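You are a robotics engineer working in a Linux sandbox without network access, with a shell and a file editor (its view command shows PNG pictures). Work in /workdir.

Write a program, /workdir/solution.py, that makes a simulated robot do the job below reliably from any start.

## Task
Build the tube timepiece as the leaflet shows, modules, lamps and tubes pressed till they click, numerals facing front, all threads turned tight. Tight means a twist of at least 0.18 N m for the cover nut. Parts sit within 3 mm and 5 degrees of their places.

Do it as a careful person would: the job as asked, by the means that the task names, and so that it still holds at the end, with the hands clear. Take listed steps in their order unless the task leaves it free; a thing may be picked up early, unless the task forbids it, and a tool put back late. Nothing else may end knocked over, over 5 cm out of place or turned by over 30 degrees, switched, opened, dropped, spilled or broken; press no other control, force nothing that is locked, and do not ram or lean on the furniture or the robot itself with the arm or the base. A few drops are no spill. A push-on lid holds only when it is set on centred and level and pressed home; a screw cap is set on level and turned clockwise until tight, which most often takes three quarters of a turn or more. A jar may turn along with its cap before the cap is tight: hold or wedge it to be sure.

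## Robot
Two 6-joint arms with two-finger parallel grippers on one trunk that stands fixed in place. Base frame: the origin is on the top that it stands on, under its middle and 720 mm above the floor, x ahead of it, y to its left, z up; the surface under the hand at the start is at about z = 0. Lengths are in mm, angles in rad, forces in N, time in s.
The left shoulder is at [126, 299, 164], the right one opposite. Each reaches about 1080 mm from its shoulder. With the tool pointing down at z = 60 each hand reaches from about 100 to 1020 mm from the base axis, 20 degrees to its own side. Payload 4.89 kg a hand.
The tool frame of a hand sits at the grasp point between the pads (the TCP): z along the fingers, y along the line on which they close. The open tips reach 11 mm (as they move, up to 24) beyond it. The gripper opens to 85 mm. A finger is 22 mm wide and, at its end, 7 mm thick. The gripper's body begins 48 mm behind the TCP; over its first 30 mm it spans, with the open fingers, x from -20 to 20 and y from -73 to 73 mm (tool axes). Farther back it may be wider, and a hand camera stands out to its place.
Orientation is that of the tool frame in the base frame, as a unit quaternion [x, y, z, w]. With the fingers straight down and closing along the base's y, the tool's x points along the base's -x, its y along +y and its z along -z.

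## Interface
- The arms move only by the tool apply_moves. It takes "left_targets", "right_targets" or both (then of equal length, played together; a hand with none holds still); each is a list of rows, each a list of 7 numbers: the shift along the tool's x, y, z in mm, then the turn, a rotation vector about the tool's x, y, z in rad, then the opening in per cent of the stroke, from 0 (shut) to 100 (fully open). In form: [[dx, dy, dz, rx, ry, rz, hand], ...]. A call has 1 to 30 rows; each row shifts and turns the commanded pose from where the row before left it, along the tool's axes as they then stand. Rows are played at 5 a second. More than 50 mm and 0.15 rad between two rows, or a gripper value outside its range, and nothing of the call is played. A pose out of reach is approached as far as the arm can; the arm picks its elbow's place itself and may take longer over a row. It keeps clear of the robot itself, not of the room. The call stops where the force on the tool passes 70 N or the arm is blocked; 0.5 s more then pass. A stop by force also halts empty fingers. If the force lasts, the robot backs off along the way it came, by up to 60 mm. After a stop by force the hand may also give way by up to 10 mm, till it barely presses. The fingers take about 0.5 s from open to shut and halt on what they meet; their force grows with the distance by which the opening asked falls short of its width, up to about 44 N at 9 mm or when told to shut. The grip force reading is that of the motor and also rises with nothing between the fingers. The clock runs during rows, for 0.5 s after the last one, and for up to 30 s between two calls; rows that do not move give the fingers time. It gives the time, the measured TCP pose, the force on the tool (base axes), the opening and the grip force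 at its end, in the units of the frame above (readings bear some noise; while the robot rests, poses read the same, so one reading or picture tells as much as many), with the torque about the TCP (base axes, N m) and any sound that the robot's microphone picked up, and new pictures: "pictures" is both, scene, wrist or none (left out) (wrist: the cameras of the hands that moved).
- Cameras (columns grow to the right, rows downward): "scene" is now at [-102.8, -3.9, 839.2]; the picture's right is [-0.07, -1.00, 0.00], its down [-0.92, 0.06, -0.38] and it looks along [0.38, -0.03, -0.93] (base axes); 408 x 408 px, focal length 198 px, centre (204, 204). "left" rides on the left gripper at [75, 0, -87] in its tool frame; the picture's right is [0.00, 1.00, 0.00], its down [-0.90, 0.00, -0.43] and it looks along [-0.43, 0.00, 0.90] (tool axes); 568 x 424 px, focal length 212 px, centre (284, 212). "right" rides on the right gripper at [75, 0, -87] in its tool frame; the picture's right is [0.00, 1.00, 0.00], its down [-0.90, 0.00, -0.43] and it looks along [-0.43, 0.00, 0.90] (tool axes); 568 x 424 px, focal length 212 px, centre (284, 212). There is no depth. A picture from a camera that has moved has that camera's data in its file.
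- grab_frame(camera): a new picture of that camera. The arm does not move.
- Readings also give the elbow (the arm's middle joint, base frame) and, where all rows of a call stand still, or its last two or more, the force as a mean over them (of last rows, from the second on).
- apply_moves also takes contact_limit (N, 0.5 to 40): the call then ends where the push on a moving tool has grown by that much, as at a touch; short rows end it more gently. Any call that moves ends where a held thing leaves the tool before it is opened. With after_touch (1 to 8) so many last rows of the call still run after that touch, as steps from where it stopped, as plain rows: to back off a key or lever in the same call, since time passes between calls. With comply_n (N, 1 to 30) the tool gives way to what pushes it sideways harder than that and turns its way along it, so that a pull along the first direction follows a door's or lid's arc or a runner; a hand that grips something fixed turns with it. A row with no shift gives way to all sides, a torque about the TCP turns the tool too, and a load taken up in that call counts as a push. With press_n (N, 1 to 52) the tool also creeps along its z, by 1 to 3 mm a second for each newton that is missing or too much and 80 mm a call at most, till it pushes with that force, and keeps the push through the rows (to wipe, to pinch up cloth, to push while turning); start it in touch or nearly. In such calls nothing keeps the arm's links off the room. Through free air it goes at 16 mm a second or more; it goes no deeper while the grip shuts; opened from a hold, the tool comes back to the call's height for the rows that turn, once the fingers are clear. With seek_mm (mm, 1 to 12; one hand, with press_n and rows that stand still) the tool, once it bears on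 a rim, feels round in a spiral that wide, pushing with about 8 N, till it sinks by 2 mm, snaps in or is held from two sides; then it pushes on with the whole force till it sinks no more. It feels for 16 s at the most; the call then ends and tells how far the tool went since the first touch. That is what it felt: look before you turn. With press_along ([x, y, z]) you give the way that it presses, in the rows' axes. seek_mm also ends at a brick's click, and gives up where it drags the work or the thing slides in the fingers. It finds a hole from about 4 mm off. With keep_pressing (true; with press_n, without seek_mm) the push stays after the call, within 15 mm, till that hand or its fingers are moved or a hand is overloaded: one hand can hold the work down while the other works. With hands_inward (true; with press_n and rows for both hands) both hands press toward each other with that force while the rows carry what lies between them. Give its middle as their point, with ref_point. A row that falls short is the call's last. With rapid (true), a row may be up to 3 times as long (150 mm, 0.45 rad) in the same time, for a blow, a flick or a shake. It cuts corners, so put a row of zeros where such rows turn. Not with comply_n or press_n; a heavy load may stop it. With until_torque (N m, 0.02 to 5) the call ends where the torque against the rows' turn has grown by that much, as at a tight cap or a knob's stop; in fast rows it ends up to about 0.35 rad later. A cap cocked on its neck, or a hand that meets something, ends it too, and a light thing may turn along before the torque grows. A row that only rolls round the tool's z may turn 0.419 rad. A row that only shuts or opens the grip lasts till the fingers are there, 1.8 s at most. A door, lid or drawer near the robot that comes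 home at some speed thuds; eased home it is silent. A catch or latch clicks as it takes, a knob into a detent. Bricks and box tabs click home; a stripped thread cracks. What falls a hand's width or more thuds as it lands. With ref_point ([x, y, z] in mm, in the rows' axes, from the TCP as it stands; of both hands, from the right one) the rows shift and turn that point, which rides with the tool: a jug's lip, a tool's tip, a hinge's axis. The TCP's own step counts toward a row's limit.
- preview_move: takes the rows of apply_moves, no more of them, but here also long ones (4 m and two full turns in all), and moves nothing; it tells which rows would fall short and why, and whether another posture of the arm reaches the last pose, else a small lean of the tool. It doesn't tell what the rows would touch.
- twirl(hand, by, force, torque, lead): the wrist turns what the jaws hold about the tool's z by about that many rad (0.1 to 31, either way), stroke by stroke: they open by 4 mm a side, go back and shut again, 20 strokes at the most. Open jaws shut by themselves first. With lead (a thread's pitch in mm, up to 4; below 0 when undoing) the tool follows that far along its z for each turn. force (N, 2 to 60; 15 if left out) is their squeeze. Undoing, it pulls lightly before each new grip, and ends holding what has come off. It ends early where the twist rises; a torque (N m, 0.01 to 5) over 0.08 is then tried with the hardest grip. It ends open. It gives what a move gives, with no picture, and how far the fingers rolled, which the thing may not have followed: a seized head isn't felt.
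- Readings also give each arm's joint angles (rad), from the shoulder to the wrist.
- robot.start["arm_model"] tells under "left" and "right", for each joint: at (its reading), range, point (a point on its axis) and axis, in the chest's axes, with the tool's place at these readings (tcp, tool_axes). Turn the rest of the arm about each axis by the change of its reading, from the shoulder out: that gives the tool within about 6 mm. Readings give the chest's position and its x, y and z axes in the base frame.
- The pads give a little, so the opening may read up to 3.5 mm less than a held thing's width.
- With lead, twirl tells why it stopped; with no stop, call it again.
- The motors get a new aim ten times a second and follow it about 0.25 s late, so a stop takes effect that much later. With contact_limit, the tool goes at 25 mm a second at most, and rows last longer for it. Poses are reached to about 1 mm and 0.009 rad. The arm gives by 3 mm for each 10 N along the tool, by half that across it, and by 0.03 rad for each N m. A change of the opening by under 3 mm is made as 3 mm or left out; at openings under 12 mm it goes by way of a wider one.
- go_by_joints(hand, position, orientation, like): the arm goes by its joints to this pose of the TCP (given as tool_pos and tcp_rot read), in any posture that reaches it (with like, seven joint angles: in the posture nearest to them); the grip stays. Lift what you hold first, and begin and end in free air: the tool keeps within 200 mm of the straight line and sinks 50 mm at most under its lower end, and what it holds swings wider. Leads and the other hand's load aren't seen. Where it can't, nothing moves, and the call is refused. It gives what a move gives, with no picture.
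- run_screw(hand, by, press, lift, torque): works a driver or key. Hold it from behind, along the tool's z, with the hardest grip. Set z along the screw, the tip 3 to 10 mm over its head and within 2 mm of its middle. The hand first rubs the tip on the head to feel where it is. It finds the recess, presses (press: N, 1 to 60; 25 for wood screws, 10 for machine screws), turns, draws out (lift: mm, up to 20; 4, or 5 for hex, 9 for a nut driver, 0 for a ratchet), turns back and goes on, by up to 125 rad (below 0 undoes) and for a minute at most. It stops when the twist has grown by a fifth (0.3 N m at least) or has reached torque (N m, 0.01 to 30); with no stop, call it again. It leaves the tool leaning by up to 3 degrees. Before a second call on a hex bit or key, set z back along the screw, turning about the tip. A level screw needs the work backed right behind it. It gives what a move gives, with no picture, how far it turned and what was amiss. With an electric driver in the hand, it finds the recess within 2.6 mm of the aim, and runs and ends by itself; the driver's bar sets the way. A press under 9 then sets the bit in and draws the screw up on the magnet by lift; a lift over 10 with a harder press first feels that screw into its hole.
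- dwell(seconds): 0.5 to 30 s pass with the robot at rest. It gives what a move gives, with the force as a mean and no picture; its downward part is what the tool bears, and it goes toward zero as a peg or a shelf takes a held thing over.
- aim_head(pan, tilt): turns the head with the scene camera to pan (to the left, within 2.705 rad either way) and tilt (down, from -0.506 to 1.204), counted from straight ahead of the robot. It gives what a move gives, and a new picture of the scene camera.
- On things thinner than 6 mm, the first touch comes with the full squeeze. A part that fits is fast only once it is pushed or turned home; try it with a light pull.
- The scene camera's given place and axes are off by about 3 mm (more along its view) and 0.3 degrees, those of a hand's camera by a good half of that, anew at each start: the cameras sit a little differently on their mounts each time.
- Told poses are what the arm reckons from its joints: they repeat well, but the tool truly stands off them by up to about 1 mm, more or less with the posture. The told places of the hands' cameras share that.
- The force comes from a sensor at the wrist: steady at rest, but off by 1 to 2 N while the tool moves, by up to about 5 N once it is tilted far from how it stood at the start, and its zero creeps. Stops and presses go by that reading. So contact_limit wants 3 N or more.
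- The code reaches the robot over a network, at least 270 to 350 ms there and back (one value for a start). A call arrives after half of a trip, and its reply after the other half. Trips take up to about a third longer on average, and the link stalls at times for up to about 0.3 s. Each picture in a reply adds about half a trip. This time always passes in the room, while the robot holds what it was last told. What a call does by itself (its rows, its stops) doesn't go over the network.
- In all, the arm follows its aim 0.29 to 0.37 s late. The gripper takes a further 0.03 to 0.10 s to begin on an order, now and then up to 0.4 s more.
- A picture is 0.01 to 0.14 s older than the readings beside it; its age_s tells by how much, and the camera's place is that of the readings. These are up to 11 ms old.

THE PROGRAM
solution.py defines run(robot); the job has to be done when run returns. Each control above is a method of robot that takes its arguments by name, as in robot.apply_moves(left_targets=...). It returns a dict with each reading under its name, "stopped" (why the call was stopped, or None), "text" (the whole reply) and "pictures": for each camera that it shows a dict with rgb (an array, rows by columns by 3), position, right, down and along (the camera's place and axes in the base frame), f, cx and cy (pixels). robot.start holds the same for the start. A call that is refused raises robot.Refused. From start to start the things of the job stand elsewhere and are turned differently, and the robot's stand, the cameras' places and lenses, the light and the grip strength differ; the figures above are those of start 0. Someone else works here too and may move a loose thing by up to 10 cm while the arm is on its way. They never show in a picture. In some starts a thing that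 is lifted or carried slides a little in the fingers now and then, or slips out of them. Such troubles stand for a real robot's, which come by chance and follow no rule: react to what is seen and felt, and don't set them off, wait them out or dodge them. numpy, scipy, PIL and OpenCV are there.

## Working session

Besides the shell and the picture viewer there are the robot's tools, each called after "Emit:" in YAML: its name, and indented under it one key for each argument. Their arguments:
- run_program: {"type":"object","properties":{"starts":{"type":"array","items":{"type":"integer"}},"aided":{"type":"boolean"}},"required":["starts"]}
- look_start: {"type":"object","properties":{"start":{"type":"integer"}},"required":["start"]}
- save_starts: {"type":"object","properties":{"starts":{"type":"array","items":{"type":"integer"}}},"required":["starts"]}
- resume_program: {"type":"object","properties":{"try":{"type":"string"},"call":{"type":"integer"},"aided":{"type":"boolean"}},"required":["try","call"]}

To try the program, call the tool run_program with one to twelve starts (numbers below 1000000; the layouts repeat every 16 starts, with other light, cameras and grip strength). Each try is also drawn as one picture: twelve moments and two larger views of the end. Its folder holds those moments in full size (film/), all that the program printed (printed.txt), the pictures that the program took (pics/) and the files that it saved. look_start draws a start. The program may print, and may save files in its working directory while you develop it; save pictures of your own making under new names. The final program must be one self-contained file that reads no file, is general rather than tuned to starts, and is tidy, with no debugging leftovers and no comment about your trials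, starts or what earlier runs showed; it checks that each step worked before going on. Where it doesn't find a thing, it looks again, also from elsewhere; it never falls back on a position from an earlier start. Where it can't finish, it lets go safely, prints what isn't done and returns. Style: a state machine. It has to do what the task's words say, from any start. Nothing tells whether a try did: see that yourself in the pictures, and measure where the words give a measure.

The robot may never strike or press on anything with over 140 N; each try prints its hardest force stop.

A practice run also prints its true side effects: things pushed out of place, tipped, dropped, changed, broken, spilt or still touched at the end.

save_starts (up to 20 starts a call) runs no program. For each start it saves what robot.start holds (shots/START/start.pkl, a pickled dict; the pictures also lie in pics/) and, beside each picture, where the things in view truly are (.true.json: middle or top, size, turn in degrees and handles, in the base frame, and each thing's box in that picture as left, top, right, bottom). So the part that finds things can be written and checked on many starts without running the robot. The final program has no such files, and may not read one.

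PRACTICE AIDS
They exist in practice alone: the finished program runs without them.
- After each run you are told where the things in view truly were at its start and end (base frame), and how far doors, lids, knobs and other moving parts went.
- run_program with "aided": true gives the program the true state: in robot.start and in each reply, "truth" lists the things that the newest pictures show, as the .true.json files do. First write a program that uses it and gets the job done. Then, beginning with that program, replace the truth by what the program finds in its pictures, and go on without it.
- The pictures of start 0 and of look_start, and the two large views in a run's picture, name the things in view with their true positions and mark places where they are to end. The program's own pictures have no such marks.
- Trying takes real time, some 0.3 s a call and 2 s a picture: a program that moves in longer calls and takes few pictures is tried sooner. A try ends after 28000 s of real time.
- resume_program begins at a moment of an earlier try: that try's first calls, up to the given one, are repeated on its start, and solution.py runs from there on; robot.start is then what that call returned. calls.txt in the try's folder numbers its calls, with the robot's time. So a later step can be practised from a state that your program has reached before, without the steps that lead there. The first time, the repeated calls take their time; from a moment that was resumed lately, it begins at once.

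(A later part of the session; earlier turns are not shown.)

```bash
cd /workdir && cat src/f_kit.py src/h_grasp.py
```

```text
# ---------------------------------------------------------------- the kit

@dataclass
class Pinch:
    """Where the fingers may take a part: a point, the way they close, the width, and how low they may reach.

    One that is not firm serves only to set the part down elsewhere. A rough one takes it however it comes.
    To let go, the fingers open by the play.
    """
    point: tuple
    azimuth: float
    width: float
    floor: float
    cost: float = 0.0
    firm: bool = True
    elevation: float = 0.0
    rough: bool = False
    play: float = 9.0

    @property
    def release(self):
        return self.width + self.play


@dataclass(eq=False)
class Kind:
    """The shape of a thing. Its origin is at the middle of its foot, its front is toward -y.

    It is found by its key colour. Period is the turn after which it looks the same, 0 if it is round.
    Tips are the turns about x at which it can lie, and entry is how far above its seat it meets the socket.
    """
    name: str
    key: str
    solids: list
    holes: tuple = ()
    period: int = 360
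    tips: tuple = (0,)
    pinches: tuple = ()
    entry: float = 0.0
    glass: tuple = ()

    def edges(self, eye):
        return np.vstack([silhouette(solid, eye) for solid in self.solids if solid.edged]
                         + [hole for hole in self.holes if eye[2] > hole[0, 2]])

    def at(self, frame):
        return [solid.moved(frame) for solid in self.solids]

    @cached_property
    def corners(self):
        return np.vstack([solid.corners() for solid in (*self.solids, *self.glass)])

    @cached_property
    def points(self):
        return np.vstack([solid.points() for solid in (*self.solids, *self.glass)])

    @cached_property
    def middle(self):
        return (self.corners.min(0) + self.corners.max(0)) / 2

    @cached_property
    def keynote(self):
        """The middle of the part of it that has the key colour."""
        return next(solid for solid in self.solids if solid.colour == self.key).frame[:3, 3]

    @cached_property
    def radius(self):
        return np.linalg.norm(self.corners - self.middle, axis=1).max()

    def lying(self, tip):
        """Its pose when it lies so on level ground, with its middle over the origin."""
        frame = turn(X, tip) @ pose(-self.middle)
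        return shifted(frame, -carry(frame, self.corners)[:, 2].min() * Z)


def module(name, colour, length, plug, components, pinches):
    solids = [block(0, 0, plug, 6, 0, 7, 'black'), block(0, 0, length, 24, 7, 8.6, colour),
              block(2.8 - length / 2, -9.2, 5.6, 5.6, 8.6, 8.65, 'white', edged=False), *components]
    corner = segment((-length / 2, -4, 8.6), (8 - length / 2, -12, 8.6), X + Y, 'white')
    by_ends = Pinch((0, 0, 7.8), 0, length, -99, 30, firm=False)
    return Kind(name, colour, solids, (corner,), tips=(0, 35, -35, 113, -113, 180), pinches=(*pinches, by_ends), entry=7)


def all_round(width, length, *levels):
    """Pinches of a round part: from every side at some heights, each with its floor, and end to end.

    Only those at the first height are firm.
    """
    return (*[Pinch((0, 0, height), azimuth, width, floor, 10 * index, index == 0)
              for index, (height, floor) in enumerate(levels) for azimuth in range(0, 180, 15)],
            *[Pinch((x, 0, length / 2), -90, length, -99, 150 + abs(x), False, 90) for x in (0, 7, -7)])


BOARD, ROW, BACK, HOLDER_TOP, SUNK = 27.6, -19.0, 24.0, 14.0, 7.0
TUBE_PLACES, LAMP_PLACES, STUD_PLACES = (-88, -62, -13, 13, 62, 88), (-37.5, 37.5), (-120, 120)
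MODULE_PLACES = ((-75, 'red', 54.5, 39.4), (0, 'blue', 48.6, 31.4), (70, 'purple', 40.5, 23.4))
COVER_BORES = (*[(x, 11) for x in TUBE_PLACES], *[(x, 6.8) for x in LAMP_PLACES], *[(x, 3.6) for x in STUD_PLACES])

PLINTH = Kind('plinth', 'green', [
    block(0, 0, 272, 90, 0, 26, 'wood', edged=False), block(0, 0, 262, 80, 26, BOARD, 'green'),
    *[block(x, BACK, pad, 28.5, BOARD, BOARD + 0.1, colour) for x, colour, pad, _ in MODULE_PLACES],
    *[block(x, BACK, socket, 11.4, BOARD, 35.6, 'dark') for x, _, _, socket in MODULE_PLACES],
    *[cylinder(x, ROW, 11, BOARD, 36.6, 'white') for x in TUBE_PLACES],
    *[cylinder(x, ROW, 7, BOARD, 36.2, 'white') for x in LAMP_PLACES],
    *[cylinder(x, ROW, 3, BOARD, 51.6, edged=False) for x in STUD_PLACES]],
    (*[circle(x, ROW, 36.6, 3.9, 'black', 90, 140) for x in TUBE_PLACES],
     *[circle(x, ROW, 36.2, 2.5, 'black') for x in LAMP_PLACES]))
SUPPLY = module('supply module', 'red', 50, 33,
                [block(12, 0, 16, 16, 8.6, 17, 'metal'), cylinder(-8, 2, 5, 8.6, 18.6, 'metal')],
                (Pinch((3.5, 1, 13), 0, 33, 9.6), Pinch((7, 0, 13), 90, 16, 9.6, 35)))
CONTROLLER = module('controller module', 'blue', 44, 25,
                    [block(8, 0, 20, 16, 8.6, 16.5, 'metal'), block(-10, 2, 8, 8, 8.6, 9.6, 'dark')],
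                    (Pinch((8, 0, 13.5), 0, 20, 10.4), Pinch((4, 0, 13), 90, 16, 9.6, 15)))
TIMEKEEPER = module('timekeeper module', 'purple', 36, 17, [cylinder(5, 0, 9.6, 8.6, 16.7, 'metal')],
                    tuple(Pinch((5, 0, 13), azimuth, 19.4, 9.6, cost)
                          for azimuth, cost in ((0, 0), (90, 5), (45, 10), (135, 10))))
SPACER = Kind('spacer', 'brass', [cylinder(0, 0, 6.6, 0, 11.4, 'brass')],
              period=0, tips=(0, 90), pinches=all_round(13.4, 11.8, (7, 2), (9.5, -7)), entry=23)
COVER = Kind('cover', 'dark', [block(0, 0, 262, 38, 0, 4, 'dark', bores=COVER_BORES)],
             tuple(circle(x, 0, z, radius, 'any') for x, radius in COVER_BORES for z in (0, 4)), period=180,
             pinches=tuple(Pinch((x, 0, z), 90, 38, floor, abs(x) + cost, play=5) for x in (0, 25, -25)
                           for z, floor, cost in ((2, -7, 0), (2, -1.5, 35), (4.3, 0.8, 55))), entry=12)
NUT = Kind('nut', 'cream', [cylinder(0, 0, 7, 0, 4.5, 'brass'), cylinder(0, 0, 12.6, 4.5, 14.6, 'cream')],
           (circle(0, 0, 14.6, 3.1, 'black'),), period=0, tips=(0, 90, 180), pinches=all_round(25.8, 14.6, (9.5, 2.5), (9.5, -7)),
           entry=8.6)
LAMP = Kind('lamp', 'orange', [cylinder(0, 0, 2, 0, 7, edged=False), cylinder(0, 0, 6, 7, 28.8, 'white'),
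                               cylinder(0, 0, 2.7, 28.8, 40.5, 'orange')],
            period=0, tips=(90,), pinches=all_round(12.1, 42.5, (23, 16), (24, 8.5), (24, 6)), entry=7)
TUBE = Kind('tube', 'black', [
    cylinder(0, 0, 3.5, 0, 7, edged=False), cylinder(0, 0, 9.3, 7, 15, 'black'),
    cylinder(0, 0, 6.5, 15, 47.6, 'black', edged=False), cylinder(0, 0, 7.25, 47.6, 48, 'mica')],
    period=0, tips=(90,), pinches=all_round(18, 64, (46, 36.5), (38, 15)), entry=7.2,
    glass=(cylinder(0, 0, 9.1, 15, 64),))
TUBE_HOLDER = Kind('tube holder', 'grey', [block(0, 0, 190, 88, 0, HOLDER_TOP, 'grey')],
                   tuple(circle(x, y, HOLDER_TOP, radius, 'black') for y in (-26, 26)
                         for x, radius in ((-75, 5.9), (-25, 5.9), (25, 5.9), (75, 3.25))))
MODULE_HOLDER = Kind('module holder', 'grey', [block(0, 0, 215, 36, 0, HOLDER_TOP, 'grey')], period=180)
COVER_REST = Kind('cover rest', 'brass', [block(0, 0, 184, 14, 0, 6, 'brass'),
                                          *[block(x, 0, 14, 50, 0, 12, 'brass') for x in (-85, 85)]], period=180)
SLOTS = {TUBE: lattice((-75, -25, 25), (-26, 26), [SUNK]), LAMP: lattice([75], (-26, 26), [SUNK]),
         SUPPLY: [(73, 0, SUNK)], CONTROLLER: [(3, 0, SUNK)], TIMEKEEPER: [(-75, 0, SUNK)]}
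FULL_HOLDER = replace(TUBE_HOLDER, solids=TUBE_HOLDER.solids + [solid for slot in SLOTS[TUBE]
                                                                for solid in TUBE.at(pose(slot))])
MODULES = (SUPPLY, CONTROLLER, TIMEKEEPER)
TOPS = {PLINTH: (BOARD, 36.4), COVER: (4,), TUBE_HOLDER: (HOLDER_TOP,), MODULE_HOLDER: (HOLDER_TOP,)}
REST_TOP = 12.0

SEATS = [*[(kind, upright(x, BACK, 28.6)) for kind, (x, *_) in zip(MODULES, MODULE_PLACES)],
         *[(SPACER, upright(x, ROW, BOARD)) for x in STUD_PLACES], (COVER, upright(0, ROW, 39.6)),
         *[(NUT, upright(x, ROW, 43.6)) for x in STUD_PLACES], *[(LAMP, upright(x, ROW, 29.4)) for x in LAMP_PLACES],
         *[(TUBE, upright(x, ROW, 29.7)) for x in TUBE_PLACES]]
KIT = Counter(kind for kind, _ in SEATS)


@dataclass(eq=False)
class Thing:
    """A thing on the bench. Merit tells how well it fits the pictures; touched, that it may have slid since."""
    kind: Kind
    frame: np.ndarray
    merit: float = 0.0
    seated: bool = False
    touched: bool = False

    @property
    def middle(self):
        return carry(self.frame, self.kind.middle)

    @property
    def bottom(self):
        return carry(self.frame, self.kind.corners)[:, 2].min()


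def solids_of(things, glass=False):
    return [solid.moved(thing.frame) for thing in things for solid in (*thing.kind.solids, *thing.kind.glass * glass)]


# ---------------------------------------------------------------- choosing how to take a part

LEANS = (0, 6, -6, 12, -12, 20, -20, 28, -28, 36, -36, 42, -42, 48, -48, 55, -55, 62, -62)
BITES = lattice(np.arange(2, 12.1, 0.5), np.arange(-8, 8.1))
HOVER, SWEEP, STROKE = 55.0, 24, 15


@dataclass
class Grasp:
    """A way to take a part and to set it down: held is the part's pose in the tool's frame.

    The hand comes from above or, if slanted, along its fingers.
    """
    hand: str
    pinch: Pinch
    opening: float
    slanted: bool
    held: np.ndarray
    seat: np.ndarray
    cost: float


def spun(frame, degrees):
    """A pose turned about the upright through its origin."""
    return pose(frame[:3, 3], (turn(Z, degrees) @ frame)[:3, :3])


def backed(tool, length, slanted=False):
    """The hand's pose when its open fingers have slid off a part: as near to upward as may be, or straight back."""
    way = -tool[:3, 2] if slanted else Z - tool[2, 1] * tool[:3, 1]
    return shifted(tool, length * way / np.linalg.norm(way))


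def holds(thing):
    """The ways in which the fingers can close on a thing as it lies: cost, pinch and its pose in the tool's frame."""
    ground, (depth, side) = thing.bottom if lean_of(thing.frame) > 5 else 0, BITES.T
    for pinch, flip, lean in itertools.product(thing.kind.pinches, (90, 270), LEANS):
        square = pose(pinch.point) @ turn(Z, pinch.azimuth) @ turn(Y, -pinch.elevation) @ turn(Z, flip) @ DOWN
        x, slope, z = (thing.frame @ square)[2, :3]
        if abs(slope) > (0.1 if thing.kind.period == 0 else 0.5):
            continue
        tilt = wrap(lean + np.degrees(np.arctan2(-x, -z)))
        local = square @ turn(Y, tilt)
        quality = np.minimum(depth, 11 - np.abs(side)) + 0.05 * (depth - np.abs(side))
        for frame, floor in ((local, pinch.floor), (thing.frame @ local, ground + 1.3)):
            dip = 11 * abs(frame[2, 0]) + (pinch.width / 2 + 12) * abs(frame[2, 1])
            quality[frame[2, 3] + depth * frame[2, 2] + side * frame[2, 0] - dip < floor - 0.11] = 0
        best = np.argmax(quality)
        if quality[best] >= 2:
            local = local @ pose((side[best], 0, depth[best] - tip_reach(pinch.width)))
            cost = pinch.cost + abs(lean) + abs(tilt) + 60 * abs(slope) + 10 * max(3.5 - quality[best], 0)
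            yield cost, pinch, inverse(local)


def rough_holds(thing):
    """More ways to close on a thing, that go only by its outline as the fingers come down on it."""
    points, found = carry(thing.frame, thing.kind.points), []
    for yaw, lean, aside in itertools.product(range(0, 360, 15), (0, 15, -15, 32, -32), (0, 4, -4, 8, -8)):
        tool = pose(thing.middle) @ turn(Z, yaw) @ DOWN @ turn(Y, lean) @ pose(aside * X)
        between = carry(inverse(tool), points)
        between = between[np.abs(between[:, 0]) < 9]
        if len(between) > 3 and np.ptp(between[:, 1]) < 58:
            (_, left, top), (_, width, height) = between.min(0), np.ptp(between, axis=0)
            for share in (0.9, 0.7, 0.5, 0.25):
                origin = (0, left + width / 2, top + min(share * height, 20) - tip_reach(width))
                found.append((abs(lean) / 2 + abs(aside) + width + 60 * (1 - share),
                              Pinch(thing.kind.middle, 0, width, 0, firm=False, rough=True),
                              inverse(tool @ pose(origin)) @ thing.frame))
    return found


def shortage(planner, tools, opening, wanted):
    """The cost of lacking room at these poses; infinite where one of them is not free."""
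    cost = 0
    for tool, least in zip(tools, wanted):
        own, things = planner.room(tool, opening)
        if own < -14 or things < least:
            return np.inf
        cost = max(cost, 1.5 * max(14 - own, 0) + 3 * max(-own, 0) + 5 * max(least + 3 - things, 0) * (least > 1))
    return cost


def picking_cost(planner, thing, tool, pinch):
    """The cost of coming down on a part, the opening to do it with, and whether to come slanted.

    On the way to a module's components the fingers have to stay on their side of its board.
    """
    best, spares = (np.inf, 0, False), ((26, 0), (13, 12), (8, 20)) if pinch.rough else ((13, 0), (8, 8))
    for slanted, (spare, cost) in itertools.product((False, True), spares):
        ways = np.array([backed(tool, 1, slanted)[:3, 3] - tool[:3, 3], -tool[:3, 2]])
        if thing.kind in MODULES and pinch.firm and (ways @ thing.frame[:3, 2]).min() < 0.1:
            continue
        cost += 4 * slanted
        if cost < best[0] and (not slanted or thing.bottom < 2 and lean_of(tool @ DOWN) > 15):
            tools = [backed(tool, length, slanted) for length in (0, 5, 14, 30, HOVER)]
            cost += shortage(planner, tools, pinch.width + spare, (0.6, 2, 2.5, 3, 5))
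            best = min(best, (cost, pinch.width + spare, slanted))
    return best


def stroke(planner, tool, opening, limit=300):
    """How far the tool can turn clockwise from here."""
    return next((angle - STROKE for angle in range(STROKE, limit + 1, STROKE)
                 if min(planner.room(spun(tool, -angle), opening)) < 1.5), limit)


def working_turns(planner, kind, tool, opening):
    """The turns by which the hand works a part into its seat."""
    if kind is NUT:
        return -np.arange(stroke(planner, tool, opening), 0, -2 * STROKE)[::-1]
    return SWEEP * np.array([0.5, 1, -0.5, -1] if kind is TUBE else [])


def setting_cost(planner, kind, tool, pinch, plinth):
    """The cost of setting a part down with the tool at this pose: on the plinth if one is given."""
    opening, lean = pinch.release, lean_of(tool @ DOWN)
    tools = [shifted(tool, height * Z) for height in (0, 10, 30, HOVER)]
    if plinth is None:
        return shortage(planner, tools, opening, (0.5, 3, 5, 5)) if lean < 70 and abs(tool[2, 1]) < 0.3 else np.inf
    cost = shortage(planner, tools, opening, (0.5, 1.5, 3, 5)) if lean < (1 if kind is NUT else 50) else np.inf
    turns = working_turns(planner, kind, tool, opening) if cost < np.inf else []
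    if kind is NUT:
        cost += -6000 / turns[-1] if len(turns) > 2 else np.inf
    if kind is TUBE:
        cost = max(cost, shortage(planner, [spun(tool, angle) for angle in turns], opening, (0, 0, 0, 0)))
    return cost + np.linalg.norm((carry(tool, CAMERA) - plinth[:3, 3])[:2]) / 20


def best_seat(planner, kind, pinch, held, seats, plinth, limit=np.inf, known=None):
    """The cheapest of the seats, each a cost and a pose, for a part that is held so. None if all exceed the limit."""
    best, known, grip = None, {} if known is None else known, inverse(held)
    for cost, seat in seats:
        if cost < limit:
            key = (planner.hand, pinch.width, *(np.round((seat @ grip)[:3].ravel(), 2) + 0))
            if key not in known:
                known[key] = setting_cost(planner, kind, seat @ grip, pinch, plinth)
            if cost + known[key] < limit:
                limit, best = cost + known[key], seat
    return limit, best


def best_grasp(planners, thing, seats, plinth, active, failed=(), ways=holds):
    """The cheapest way to bring a thing to one of the seats, or None. Poses like those that failed cost more."""
    best, known = None, {}
    for cost, pinch, held in sorted(ways(thing), key=lambda hold: hold[0]):
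        for hand, planner in planners.items():
            limit, tool = best.cost if best else np.inf, thing.frame @ inverse(held)
            if cost + 12 * (plinth is not None) < limit and (pinch.firm or plinth is None):
                pick_cost, *approach = picking_cost(planner, thing, tool, pinch)
                spent = cost + pick_cost + 6 * (hand != active) + sum(20 * (angle_between(tool, other) < 20)
                                                                      for other in failed)
                if spent < limit:
                    set_cost, seat = best_seat(planner, thing.kind, pinch, held, seats, plinth, limit - spent, known)
                    best = best if seat is None else Grasp(hand, pinch, *approach, held, seat, spent + set_cost)
    return best


def leading_on(planners, kind, places, seats, plinth):
    """Those of the places from which one hold brings a part to a seat, with a share of its cost added to theirs."""
    known, firm = {}, [hold for hold in holds(Thing(kind, places[0][1])) if hold[1].firm]
    ways = sorted(((cost + best_seat(planner, kind, pinch, held, seats, plinth, known=known)[0], planner, pinch, held)
                   for cost, pinch, held in firm for planner in planners.values()), key=lambda way: way[0])
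    for cost, place in places:
        onward = (spent + picking_cost(planner, Thing(kind, place), place @ inverse(held), pinch)[0]
                  for spent, planner, pinch, held in ways if spent < np.inf)
        onward = next((spent for spent in onward if spent < np.inf), None) if lean_of(place) < 5 else None
        if onward is not None:
            yield cost + onward / 2, place


def turned(seat, step):
    """A seat at each of the turns at which a part may sit in it."""
    return [spun(seat, angle) for angle in range(0, 360, step)]
```

```bash
cd /workdir && cat src/g_find.py; cat src/a_head.py | head -30
```

```text
# ---------------------------------------------------------------- finding things in pictures

def find_mat(views):
    """The bench, from where the blue mat lies in pictures of the scene camera, or None."""
    step = 4
    xs, ys = np.arange(60, 620, step), np.arange(-SHOULDER[1] - 20 - MAT_LENGTH, 1300, step)
    points, evidence = lattice(xs, ys, [0]), 0
    for view in views:
        seen = view.look_up(view.clear, points) > 0.99
        blueness = view.look_up(view.tones[..., 1] - view.tones[..., 0], points)
        bare = np.median(blueness[seen & (points[:, 0] < 200) & (np.abs(points[:, 1]) < 500)])
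        evidence = evidence + seen * (2 * within(blueness - bare, (0.12, 0.42), 0.06) - 1)
    evidence = np.clip(evidence, -1, 1).reshape(len(xs), len(ys)).astype(np.float32)
    mat = np.ones((MAT_DEPTH // step, MAT_LENGTH // step), np.float32)
    _, best, _, (column, row) = cv2.minMaxLoc(cv2.matchTemplate(evidence, mat, cv2.TM_CCORR))
    return Bench(float(xs[row] + MAT_DEPTH), float(ys[column] + MAT_LENGTH)) if best > 0.1 * mat.size else None


def visible_edges(view, kind, frame, others=()):
    edges = kind.edges(carry(inverse(frame), view.eye))
    return edges[view.shows(carry(frame, edges[:, :3]), [*kind.at(frame), *others])]


def fit(views, kind, frame, spreads, others=(), reaches=(3.0, 2.0, 1.25), pivot=None):
    """Refines a thing's pose from its edges, and tells what share of them was found in place.

    Spreads are along and about the pivot's axes; the pivot is upright in the thing's middle unless given.
    """
    pivot = pose(carry(frame, kind.middle)) if pivot is None else pivot
    local = inverse(pivot) @ frame
    sights = [(view, visible_edges(view, kind, frame, others),
               lambda params, base=inverse(view.frame) @ pivot: base @ nudge(params) @ local) for view in views]
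    if sum(len(edges) for _, edges, _ in sights) < 12:
        return frame, 0.0
    params, share, _ = register([sight for sight in sights if len(sight[1])], spreads, reaches)
    return pivot @ nudge(params) @ local, share


class Search:
    """Looks for things by their colours in one view, leaving aside what the known things explain."""

    def __init__(self, view, bench, known):
        self.view, self.bench, self.known = view, bench, known
        solids, self.explained = solids_of(known), np.zeros(view.clear.shape, np.float32)
        for colour in {solid.colour for solid in solids} - {'any', 'metal'}:
            near = view.covered([solid for solid in solids if solid.colour == colour], 3)
            self.explained = np.maximum(self.explained, near * (view.paint(colour) > 0.1))
        self.layers = {}

    def layer(self, colour, corner, size):
        """A window of the evidence for a colour: 1 for it, 0 against it, a half where the picture does not tell."""
        if colour not in self.layers:
            layer = np.where(self.view.clear, self.view.paint(colour) * (1 - self.explained / 2), 0.5)
            self.layers[colour] = layer.astype(np.float32)
        move = np.float32([[1, 0, -corner[0]], [0, 1, -corner[1]]])
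        return cv2.warpAffine(self.layers[colour], move, tuple(size), flags=cv2.INTER_NEAREST, borderValue=0.5)

    def sketch(self, kind, frame, margin):
        """The thing drawn into a window of the picture: the window's corner and a mask for each colour."""
        relative, side = inverse(self.view.frame) @ frame, np.sign(carry(inverse(frame), self.view.eye)[2])
        pixels = np.clip(self.view.pixels(carry(relative, kind.corners)), -60, np.add(self.view.clear.shape[::-1], 60))
        corner = pixels.min(0).astype(int) - margin
        labels = np.zeros((pixels.max(0).astype(int) + margin + 1 - corner)[::-1], np.uint8)
        colours = list(dict.fromkeys(solid.colour for solid in kind.solids))
        for solid in sorted(kind.solids, key=lambda solid: side * solid.frame[2, 3]):
            fill(labels, self.view.pixels(carry(relative, solid.corners())) - corner, 1 + colours.index(solid.colour))
            for x, radius in solid.bores:
                fill(labels, self.view.pixels(carry(relative, DRUM[:16] * (radius, radius, 2) + (x, 0, 2))) - corner, 0)
        return corner, {colour: labels == 1 + index for index, colour in enumerate(colours)}

    def compare(self, kind, frame, reach):
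        """Shifts a pose by up to reach mm to where its colours agree best. Returns the agreement and the pose."""
        middle = carry(frame, kind.middle)
        scale = self.view.scale(middle)
        reach, total = int(reach * scale) + 1, 0
        corner, masks = self.sketch(kind, frame, 0)
        for colour in masks.keys() - {'any'}:
            layer = self.layer(colour, corner - reach, np.add(masks[colour].shape[::-1], 2 * reach))
            gain = 2 * layer - 1 if colour == kind.key else layer - max(layer.mean(), 0.3)
            total = total + cv2.matchTemplate(gain, masks[colour].astype(np.float32), cv2.TM_CCORR)
        _, best, _, shift = cv2.minMaxLoc(total)
        moved = self.view.ground(self.view.project(middle) + shift - reach, middle[2])
        return best / scale ** 2, shifted(frame, moved - middle)

    def overlap(self, kind, frame):
        """How fully the key colour fills its place and keeps to it, from 0 to 1."""
        rim = int(5 * self.view.scale(carry(frame, kind.middle))) + 2
        corner, masks = self.sketch(kind, frame, rim)
        key = masks[kind.key]
        layer = self.layer(kind.key, corner, key.shape[::-1])
        outside = ndimage.distance_transform_edt(~np.any(list(masks.values()), axis=0))
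        told = layer != 0.5
        spill = layer[told & (outside > 1.5) & (outside <= rim)].sum()
        return layer[told & key].sum() / (max((told & key).sum(), 0.6 * key.sum()) + spill + 1e-6)

    def spots(self, kind):
        """Pixels in the middle of patches of the key colour that are about as large as they should be."""
        evidence = self.view.paint(kind.key) * (1 - self.explained)
        labels, count = ndimage.label(cv2.dilate(evidence, np.ones((5, 5), np.uint8)) > 0.5)
        indices = np.arange(1, count + 1)
        for area, (row, column) in zip(ndimage.sum(evidence, labels, indices),
                                       ndimage.center_of_mass(evidence, labels, indices)):
            point = self.view.ground((column, row), 12)
            if self.bench.holds(point) and 10 < area / self.view.scale(point) ** 2 < 6 * kind.radius ** 2:
                yield np.array([column, row])

    def guesses(self, kind, pixel):
        """For each way in which a thing could rest with its key colour at this pixel, the pose that suits best."""
        grounds = [(None, 0.0, kind.tips)] + [(None, SUNK, (0,))] * (kind in (*MODULES, LAMP))
        grounds += [(thing, thing.frame[2, 3] + top, kind.tips) for thing in self.known
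                    for top in TOPS.get(thing.kind, ())]
        for thing, height, tips in grounds:
            for tip in tips:
                lying = shifted(kind.lying(tip), height * Z)
                place = self.view.ground(pixel, carry(lying, kind.keynote)[2])
                if thing and np.any(np.abs(carry(inverse(thing.frame), place)[:2]) > thing.kind.corners.max(0)[:2]):
                    continue
                frames = [turn(Z, yaw) @ lying for yaw in range(0, 1 if kind.period == 0 and tip % 180 == 0 else 360, 15)]
                yield max((self.compare(kind, shifted(frame, place - carry(frame, kind.keynote)), kind.radius / 3)
                           for frame in frames), key=lambda result: result[0])


def find_slab(searches, kind, bench, level=0.0):
    """The likeliest place of a large, flat thing in several views, with its overlap for a merit."""
    step, top = 3, next(solid for solid in kind.solids if solid.colour == kind.key)
    height = top.frame[2, 3] + top.half[2] + level
    xs, ys = np.arange(-60, bench.far + 30, step), np.arange(bench.left - MAT_LENGTH - 150, bench.left + 140, step)
    points, sums, counts = lattice(xs, ys, [height]), 0, 0.1
    for search in searches:
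        weight = search.view.look_up(search.view.clear, points) * bench.holds(points, 10)
        sums = sums + weight * (search.view.look_up(search.view.paint(kind.key) * (1 - search.explained), points) - 0.3)
        counts = counts + weight
    evidence, best = (sums / counts).reshape(len(xs), len(ys)).astype(np.float32), []
    span = np.arange(-50, 51) * step
    for yaw in range(0, 180, 3):
        beyond = (np.abs(carry(turn(Z, -yaw), lattice(span, span, [0]))) - top.half)[:, :2].max(1)
        kernel = np.select([beyond < 0, beyond < 12], [1, -1]).reshape(len(span), -1).astype(np.float32)
        _, value, _, (column, row) = cv2.minMaxLoc(cv2.filter2D(evidence, -1, kernel, borderType=cv2.BORDER_CONSTANT))
        best.append((value, xs[row], ys[column], yaw))
    _, x, y, yaw = max(best)
    frames = [upright(x, y, level, yaw + flip) for flip in range(0, kind.period, 180)]
    frame = max(frames, key=lambda frame: sum(search.compare(kind, frame, 4)[0] for search in searches))
    return Thing(kind, frame, max(search.overlap(kind, frame) for search in searches))


LEVEL, SURE, FAINT, TALLEST = (3, 3, 0.7, 0, 0, 1), 0.45, 0.28, 75.0


def home_in(views, kind, frame, spreads, others=(), pivot=None):
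    """Fits a pose near to where it is, and from further off if that finds clearly more of the edges."""
    near = fit(views, kind, frame, spreads, others, pivot=pivot)
    rough, _ = fit(views, kind, frame, spreads, others, (8, 6, 4), pivot)
    far = fit(views, kind, rough, spreads, others, pivot=pivot)
    return far if far[1] > near[1] + 0.04 else near


def find_again(view, bench, kind, frame, others=()):
    """A large thing's pose in a wide view, near the given pose or wherever its colours show, and its share of edges."""
    rough = find_slab([Search(view, bench, [])], kind, bench).frame
    near, far = (home_in([view], kind, start, LEVEL, others) for start in (frame, rough))
    return far if far[1] > max(near[1] + 0.1, 0.45) else near


def find_held(view, kind, frame, pivot, turning):
    """A part's pose in the fingers, and its share of edges. It counts as slid only if it fits clearly better so.

    A turn about its own axis is looked for only on request, as it shows well only against a distant ground.
    """
    def attempt(slide, doubt):
        spreads = (0.8, 0.5, 0.2, 0.1, 0.3, (2 if turning else 0.4) * (kind.period > 0))
        found, share = fit([view], kind, pivot @ slide @ inverse(pivot) @ frame, spreads, pivot=pivot)
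        return share - doubt if share > 0.4 or not doubt else 0, found, share

    along = (2.5, -2.5, 5, -5) + (9, -9, 26, -26) * (kind is COVER)
    deeper = {COVER: (2.5, 4.5, 6.5), TUBE: (2.5, -2.5, 4.5, -4.5)}.get(kind, ())
    slides = [*np.outer(along, X), *np.outer(deeper, Z)]
    attempts = [attempt(pose(), 0), *[attempt(pose(slide), 0.12) for slide in slides]]
    if turning and kind in MODULES:
        attempts += [attempt(turn(frame[:3, 2] @ pivot[:3, :3], yaw), 0.06) for yaw in (5, -5, 10, -10, 16, -16)]
    return max(attempts, key=lambda result: result[0])[1:]


def sight_of(view, thing, solids):
    """How much a view has to say about a thing: little if it is far off, nothing if it is hidden."""
    points = carry(thing.frame, thing.kind.middle + (thing.kind.corners - thing.kind.middle) / 2)
    seen = view.shows(points[points[:, 2] >= np.median(points[:, 2])], solids).mean()
    return min(view.scale(thing.middle), 1.3) ** 2 * max(2 * seen - 1, 0)


def judge(searches, kind, frame, solids, free=False):
    """Refines a rough pose in the views that show it best, and gives it a merit by its colours and edges."""
    weights = np.array([sight_of(search.view, Thing(kind, frame), solids) for search in searches])
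    chosen = [index for index in np.argsort(-weights)[:3] if weights[index] > 0.2 * weights.max()]
    if not chosen:
        return Thing(kind, frame)
    standing = kind.period == 0 and abs(frame[2, 2]) > 0.99
    spreads = (3, 3, 4 * free, 8 * free, 8 * free, 0 if standing else 8)
    frame, share = home_in([searches[index].view for index in chosen], kind, frame, spreads, solids)
    overlap = np.average([searches[index].overlap(kind, frame) for index in chosen], weights=weights[chosen])
    return Thing(kind, frame, np.average([overlap, share], weights=(1, 4 if kind.glass else 1)))


def find_parts(views, bench, known, kind, near=None, within_mm=np.inf):
    """The parts of a kind that the views show besides the known things, the surest first."""
    searches, solids, found, tried = [Search(view, bench, known) for view in views], solids_of(known), [], []
    spots = [(search, pixel, search.view.ground(pixel, kind.keynote[2])) for search in searches
             for pixel in search.spots(kind)]
    for search, pixel, place in sorted(spots, key=lambda spot: -spot[0].view.scale(spot[2])):
        if near is not None and np.linalg.norm((place - near)[:2]) > within_mm:
            continue
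        if any(np.linalg.norm(search.view.project(thing.middle) - pixel) < kind.radius * search.view.scale(place)
               for thing in found) or sum(np.linalg.norm(place - other) < 12 for other in tried) > 1:
            continue
        tried.append(place)
        guesses = sorted(search.guesses(kind, pixel), key=lambda guess: -guess[0])
        things = [judge(searches, kind, frame, solids) for value, frame in guesses[:6] if value > 0.4 * guesses[0][0]]
        best = max(things, key=lambda thing: thing.merit + 0.06 * (lean_of(thing.frame) < 1), default=None)
        if DEBUG and things: print('     ',kind.name,place.round(),' '.join('%.2f(z%.0f t%.0f y%.0f)'%(t.merit,t.frame[2,3],lean_of(t.frame),yaw_of(t.frame)) for t in things))  #D
        if best and best.merit > SURE and all(np.linalg.norm(best.middle - thing.middle) > 10 for thing in found):
            found.append(best)
    return sorted(found, key=lambda thing: -thing.merit)


def read_mark(view, frame, solids):
    """A tube's pose turned so that its white mark is at its front, or None if the view does not show the mark."""
    angles = np.arange(0, 360, 3)
    out = np.column_stack([np.sin(np.radians(angles)), -np.cos(np.radians(angles)), 0 * angles])
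    ring = carry(frame, 9.6 * out + 11 * Z)
    rays = view.eye - ring
    facing = (out @ frame[:3, :3].T * rays).sum(1) / np.linalg.norm(rays, axis=1)
    seen = (facing > 0.15) & (facing > 0.4 * facing.max()) & view.shows(ring, solids)
    light = np.mean([view.look_up(view.tones[..., 2], ring + rise * frame[:3, 2]) for rise in (-0.7, 0.7)], axis=0)
    light = ndimage.uniform_filter1d(light, 5, mode='wrap')
    peak = np.where(seen, light - np.maximum(np.roll(light, 8), np.roll(light, -8)), 0)
    if DEBUG: print('      mark %.2f at %d'%(peak.max(),yaw_of(frame)+angles[peak.argmax()]))  #D
    return frame @ turn(Z, angles[peak.argmax()]) if peak.max() > 0.22 else None
DEBUG=True  #D
"""Builds the tube timepiece: modules, spacers, cover, nuts, lamps and tubes, in the leaflet's order.

Lengths are in mm. A pose is a 4 x 4 matrix in the base frame. One arm works at a time while the
other stands upright. Every part is measured with the hand camera before it is taken, measured again
in the hand against the plinth, set in by touch, and checked before the next one is begun.
"""
import itertools
import re
from collections import Counter
from dataclasses import dataclass, field, replace
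from functools import cached_property

import cv2
import numpy as np
from scipy import ndimage
from scipy.spatial.transform import Rotation

HANDS = ('right', 'left')
X, Y, Z = np.eye(3)


# ---------------------------------------------------------------- poses

def pose(position=(0, 0, 0), rotation=np.eye(3)):
    result = np.eye(4)
    result[:3, :3], result[:3, 3] = rotation, position
    return result


def turn(axis, degrees):
```

```bash
cd /workdir && ls runs | tail -20; cat lg2.sh; grep -n "nut" runs/052_start109/log.txt | cut -c1-140 | head -40
```

```text
051_start107
051_start110
051_start111
051_start96
051_start98
051_start99
052_start100
052_start102
052_start104
052_start106
052_start108
052_start109
052_start111
052_start112
052_start114
052_start96
052_start97
052_start98
056_start106
057_start106
#!/bin/sh
# usage: lg2.sh RUNDIR FROM COUNT [width]
sed -n "$2,\$p" /workdir/runs/$1/log.txt | grep -v "^   shot\|  host \|^\[review\|^\[recover\|^\[search\|  weight\|  lag\|  off \|^\[take" | head -$3 | sed 's/ t [0-9.]* call \([0-9]*\) cpu [0-9.]*/ \1/; s/^ *//' | cut -c1-${4:-130}
39:      nut [ 234. -222.   10.] 0.40(z0 t0 y0) 0.26(z13 t90 y-115) 0.34(z15 t180 y0)
40:      nut [ 190. -364.   10.] 0.56(z13 t90 y-132)
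41:      nut [ 211. -223.   10.] 0.27(z0 t0 y0) 0.34(z13 t90 y57) 0.23(z15 t180 y0)
42:      nut [ 231. -226.   10.] 0.18(z13 t90 y-60)
43:      nut [ 211. -221.   10.] 0.17(z13 t90 y-131) 0.28(z0 t0 y0) 0.26(z15 t180 y0)
73:[survey] t 131.8 call 61 cpu 63.3 plinth [215. 108.   0.] y76 t0 m0.55; tube hol [365. 294.   0.] y-87 t0 m0.64; tube [334. 367.   7.] y-
80:      nut [ 211. -222.   10.] 0.75(z0 t0 y0) 0.53(z13 t90 y33) 0.57(z15 t180 y0)
248:      nut [ 189. -375.   10.] 0.71(z0 t0 y0) 0.61(z13 t90 y147) 0.54(z15 t180 y0)
250:the nut is no longer where it was
251:      nut [ 198. -218.   10.] 0.70(z0 t0 y0) 0.55(z13 t90 y24) 0.49(z15 t180 y0)
253:[locate] t 652.5 call 309 cpu 3.3 nut [ 188.29 -375.01    0.  ] y0 t0 m0.71
260:      TRUE cover nut off(tool) [ 2.7 -0.3 -0.2] dyaw 3 tilt 0/0
264:      TRUE cover nut off(tool) [ 2.8  0.8 -0. ] dyaw 3 tilt 0/0
270:      TRUE cover nut off(tool) [2.8 0.8 0.1] dyaw 3 tilt 0/0
296:      nut [ 209. -221.   10.] 0.63(z0 t0 y0) 0.56(z13 t90 y83) 0.43(z15 t180 y0)
298:[locate] t 838.1 call 393 cpu 0.9 nut [ 209.73 -220.88    0.  ] y0 t0 m0.63
305:      TRUE cover nut off(tool) [ 2.7  0.1 -0.4] dyaw 79 tilt 0/0
309:      TRUE cover nut off(tool) [ 3.   1.4 -0.1] dyaw 79 tilt 0/0
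315:      TRUE cover nut off(tool) [2.7 1.  1.9] dyaw 79 tilt 0/0
320:      TRUE cover nut off(tool) [2.8 1.1 1.8] dyaw 79 tilt 0/0
339:screw: the nut does not get tight
343:      TRUE cover nut off(tool) [0.2 0.4 8.6] dyaw 135 tilt 0/0
348:      TRUE cover nut off(tool) [-0.1  0.8  8.9] dyaw 135 tilt 0/0
353:      TRUE cover nut off(tool) [0.  0.9 8.5] dyaw 135 tilt 0/0
359:      TRUE cover nut off(tool) [-0.3  1.   5.6] dyaw 135 tilt 0/0
364:      TRUE cover nut off(tool) [-0.   0.6  6.1] dyaw 135 tilt 0/0
368:      TRUE cover nut off(tool) [-1.1  1.1  5.4] dyaw 134 tilt 0/0
372:      TRUE cover nut off(tool) [-1.2  0.8  6.2] dyaw 134 tilt 0/0
376:      TRUE cover nut off(tool) [-1.5  1.3  6.1] dyaw 135 tilt 0/0
380:      TRUE cover nut off(tool) [-0.6  0.7  5.3] dyaw 134 tilt 0/0
385:      TRUE cover nut off(tool) [-0.6  0.3  5.5] dyaw 135 tilt 0/0
390:      TRUE cover nut off(tool) [-0.8  0.7  5.4] dyaw 135 tilt 0/0
396:      TRUE cover nut off(tool) [-1.   0.9  2.8] dyaw 135 tilt 0/0
400:      TRUE cover nut off(tool) [0.5 0.7 3.4] dyaw 134 tilt 0/0
405:      TRUE cover nut off(tool) [0.5 0.9 3.6] dyaw 134 tilt 0/0
410:      TRUE cover nut off(tool) [0.5 0.8 3.3] dyaw 135 tilt 0/0
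416:      TRUE cover nut off(tool) [0.2 0.8 1. ] dyaw 135 tilt 0/0
421:      TRUE cover nut off(tool) [0.5 0.9 1.1] dyaw 134 tilt 0/0
427:      TRUE cover nut off(tool) [1.  1.1 2.3] dyaw 134 tilt 0/0
432:      TRUE cover nut off(tool) [1.3 1.2 2.3] dyaw 134 tilt 0/0
```

```bash
cd /workdir && ./lg2.sh 052_start109 253 110 170
```

```text
[locate] 309 nut [ 188.29 -375.01    0.  ] y0 t0 m0.71
[plan] 309 left seat 7 cost 73 lean 0/0 open 39
hover 0.8399022173277346 [-0.86  2.94  0.  ] 0.0
TRUE cover nut off(tool) [ 2.7 -0.3 -0.2] dyaw 3 tilt 0/0
load 0.51 0.90 [-0.07 -0.77  0.02] [-0.  0. -0.] gap 25.7
TRUE cover nut off(tool) [ 2.8  0.8 -0. ] dyaw 3 tilt 0/0
load 0.63 0.90 [-0.03 -0.12 -0.01] [-0.  0. -0.] gap 25.7
miss 0.57 [222.39 107.69   0.68] 79.96
peck 0 touch 8.2 height 8.2 [ 0.5 -0.8  1.2] [] [-2.86 -2.72]
TRUE cover nut off(tool) [2.8 0.8 0.1] dyaw 3 tilt 0/0
load 0.65 0.90 [ 0.16 -0.15  0.03] [ 0.  0. -0.] gap 25.7
miss 0.57 [222.32 107.39   0.86] 79.97
peck 1 touch 6.1 height 6.1 [-1.5 -0.6  6.2] [] [ 0.86 -0.57]
stroke 300 height 4.8 [-1.9  4.   3.9] 0.05
stroke 300 height 4.3 [ 3.8 -0.5  5. ] 0.05
stroke 300 height 3.5 [0.5 0.8 3.4] 0.05
stroke 300 height 3.2 [-0.5  0.8  3.3] 0.05
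stroke 300 height 2.5 [ 0.4 -0.3  2.6] 0.03
stroke 300 height 1.6 [-0.8 -0.2  3.8] 0.05
stroke 300 height 0.8 [-0.3 -0.1  3.5] 0.03
! apply_moves 372 stopped in row 6 (left hand): the torque grew by the amount asked; the commanded pose is now the measured one []
twist -0.14 height 0.7
twist 0.17 height 0.7
twist 0.15 height 0.7
twist 0.15 height 0.6
twist 0.19 height 0.6
twist 0.38 height 0.6
[screw] 377 
check 0.63 z 0.8
[check] 385 
nut [ 209. -221.   10.] 0.63(z0 t0 y0) 0.56(z13 t90 y83) 0.43(z15 t180 y0)
again 0.41
[locate] 393 nut [ 209.73 -220.88    0.  ] y0 t0 m0.63
[plan] 393 left seat 6 cost 30 lean 0/0 open 39
hover 0.807913129709112 [2.79 1.52 0.  ] 0.0
TRUE cover nut off(tool) [ 2.7  0.1 -0.4] dyaw 79 tilt 0/0
load 0.58 0.88 [-0.09 -0.75 -0.04] [ 0.  0. -0.] gap 26.5
TRUE cover nut off(tool) [ 3.   1.4 -0.1] dyaw 79 tilt 0/0
load 0.64 0.90 [-0.03  0.1  -0.04] [-0. -0. -0.] gap 26.5
miss 0.52 [216.61 107.79  -0.55] 80.88
peck 0 touch 4.3 height 4.3 [ 0.9 -1.   1.1] [] [-3.51 -1.19]
TRUE cover nut off(tool) [2.7 1.  1.9] dyaw 79 tilt 0/0
load 0.67 0.88 [ 1.59 -0.11  0.08] [-0.  0. -0.] gap 26.5
miss 3.95 [217.7  109.92  -0.04] 81.09
TRUE cover nut off(tool) [2.8 1.1 1.8] dyaw 79 tilt 0/0
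load 0.68 0.87 [ 1.59 -0.14  0.1 ] [-0.  0. -0.] gap 26.5
miss 0.16 [217.7  109.92  -0.04] 81.09
peck 1 touch 6.6 height 6.3 [-0.4  0.   4.8] [] [-1.03 -0.45]
stroke 300 height 3.6 [ 1.3 -0.4  0.5] 0.03
stroke 300 height 5.1 [ 3.3 -1.   3.7] 0.02
stroke 300 height 6.5 [ 1.8 -0.9  3.5] 0.03
stroke 300 height 6.5 [ 0.7 -0.6  3.9] 0.03
stroke 300 height 6.5 [ 0.7 -0.9  2.7] 0.01
stroke 300 height 6.4 [ 0.8 -0.5  5.9] 0.03
stroke 300 height 6.5 [ 0.6 -1.1  3.5] 0.01
stroke 300 height 6.5 [0.5 0.  3.6] 0.0
stroke 300 height 6.5 [ 0.4 -0.9  3.9] 0.02
stroke 300 height 6.6 [ 0.1 -0.6  4.6] 0.03
stroke 300 height 6.6 [0.5 0.1 3.5] 0.01
stroke 300 height 6.7 [ 1.1 -0.8  3.4] 0.02
stroke 300 height 6.7 [ 1.1 -0.8  3.9] 0.03
[screw] 487 
screw: the nut does not get tight
[back_out] 489 
TRUE cover nut off(tool) [0.2 0.4 8.6] dyaw 135 tilt 0/0
load 0.21 0.79 [ 0.83 -0.68  0.02] [-0. -0.  0.] gap 26.5
miss 4.69 [215.38 109.4    0.35] 79.69
TRUE cover nut off(tool) [-0.1  0.8  8.9] dyaw 135 tilt 0/0
load 0.32 0.80 [ 1.22 -0.4   0.05] [-0. -0.  0.] gap 26.5
miss 0.81 [215.38 109.4    0.35] 79.69
TRUE cover nut off(tool) [0.  0.9 8.5] dyaw 135 tilt 0/0
load 0.32 0.80 [ 1.25 -0.39  0.06] [-0. -0.  0.] gap 26.5
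miss 0.36 [215.38 109.4    0.35] 79.69
peck 2 touch 11.8 height 11.8 [0.4 0.  5.9] [] [0.01 0.15]
TRUE cover nut off(tool) [-0.3  1.   5.6] dyaw 135 tilt 0/0
load 0.48 0.82 [ 1.19 -0.29  0.15] [0. 0. 0.] gap 26.5
miss 0.25 [215.38 109.4    0.35] 79.69
TRUE cover nut off(tool) [-0.   0.6  6.1] dyaw 135 tilt 0/0
load 0.48 0.81 [ 1.27 -0.34  0.12] [0. 0. 0.] gap 26.5
TRUE cover nut off(tool) [-1.1  1.1  5.4] dyaw 134 tilt 0/0
TRUE cover nut off(tool) [-1.2  0.8  6.2] dyaw 134 tilt 0/0
load 0.40 0.82 [0.06 0.15 0.06] [-0.  0.  0.] gap 26.5
TRUE cover nut off(tool) [-1.5  1.3  6.1] dyaw 135 tilt 0/0
load 0.40 0.81 [-0.01  0.03  0.04] [-0.  0.  0.] gap 26.5
TRUE cover nut off(tool) [-0.6  0.7  5.3] dyaw 134 tilt 0/0
load 0.46 0.83 [-0.15 -0.11  0.08] [0. 0. 0.] gap 26.5
miss 1.03 [201.35 113.29  -0.15] 79.90
TRUE cover nut off(tool) [-0.6  0.3  5.5] dyaw 135 tilt 0/0
load 0.46 0.82 [-0.02 -0.15  0.08] [0. 0. 0.] gap 26.5
miss 0.95 [201.02 113.15   0.1 ] 79.97
TRUE cover nut off(tool) [-0.8  0.7  5.4] dyaw 135 tilt 0/0
load 0.44 0.82 [-0.01 -0.15  0.08] [0. 0. 0.] gap 26.5
miss 0.24 [201.41 113.26   0.  ] 79.84
peck 3 touch 14.4 height 14.4 [0.5 0.5 6. ] [] [ 1.1  -0.34]
TRUE cover nut off(tool) [-1.   0.9  2.8] dyaw 135 tilt 0/0
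load 0.55 0.84 [-1.72  0.05 -0.03] [0. 0. 0.] gap 26.5
TRUE cover nut off(tool) [0.5 0.7 3.4] dyaw 134 tilt 0/0
load 0.60 0.86 [-0.06  0.01  0.06] [0. 0. 0.] gap 26.5
miss 0.72 [201.46 113.17  -0.37] 79.69
TRUE cover nut off(tool) [0.5 0.9 3.6] dyaw 134 tilt 0/0
load 0.58 0.85 [-0.02  0.07  0.03] [-0.  0. -0.] gap 26.5
miss 0.75 [201.23 113.38  -0.01] 79.92
TRUE cover nut off(tool) [0.5 0.8 3.3] dyaw 135 tilt 0/0
load 0.63 0.85 [-0.01  0.04  0.05] [ 0.  0. -0.] gap 26.5
miss 0.31 [201.28 113.16  -0.23] 79.84
peck 4 touch 12.1 height 12.1 [0.5 0.2 5.7] [] [0.81 0.76]
TRUE cover nut off(tool) [0.2 0.8 1. ] dyaw 135 tilt 0/0
load 0.60 0.88 [-1.57  0.17 -0.06] [0. 0. 0.] gap 26.5
miss 1.41 [201.79 113.1   -0.33] 79.57
TRUE cover nut off(tool) [0.5 0.9 1.1] dyaw 134 tilt 0/0
```

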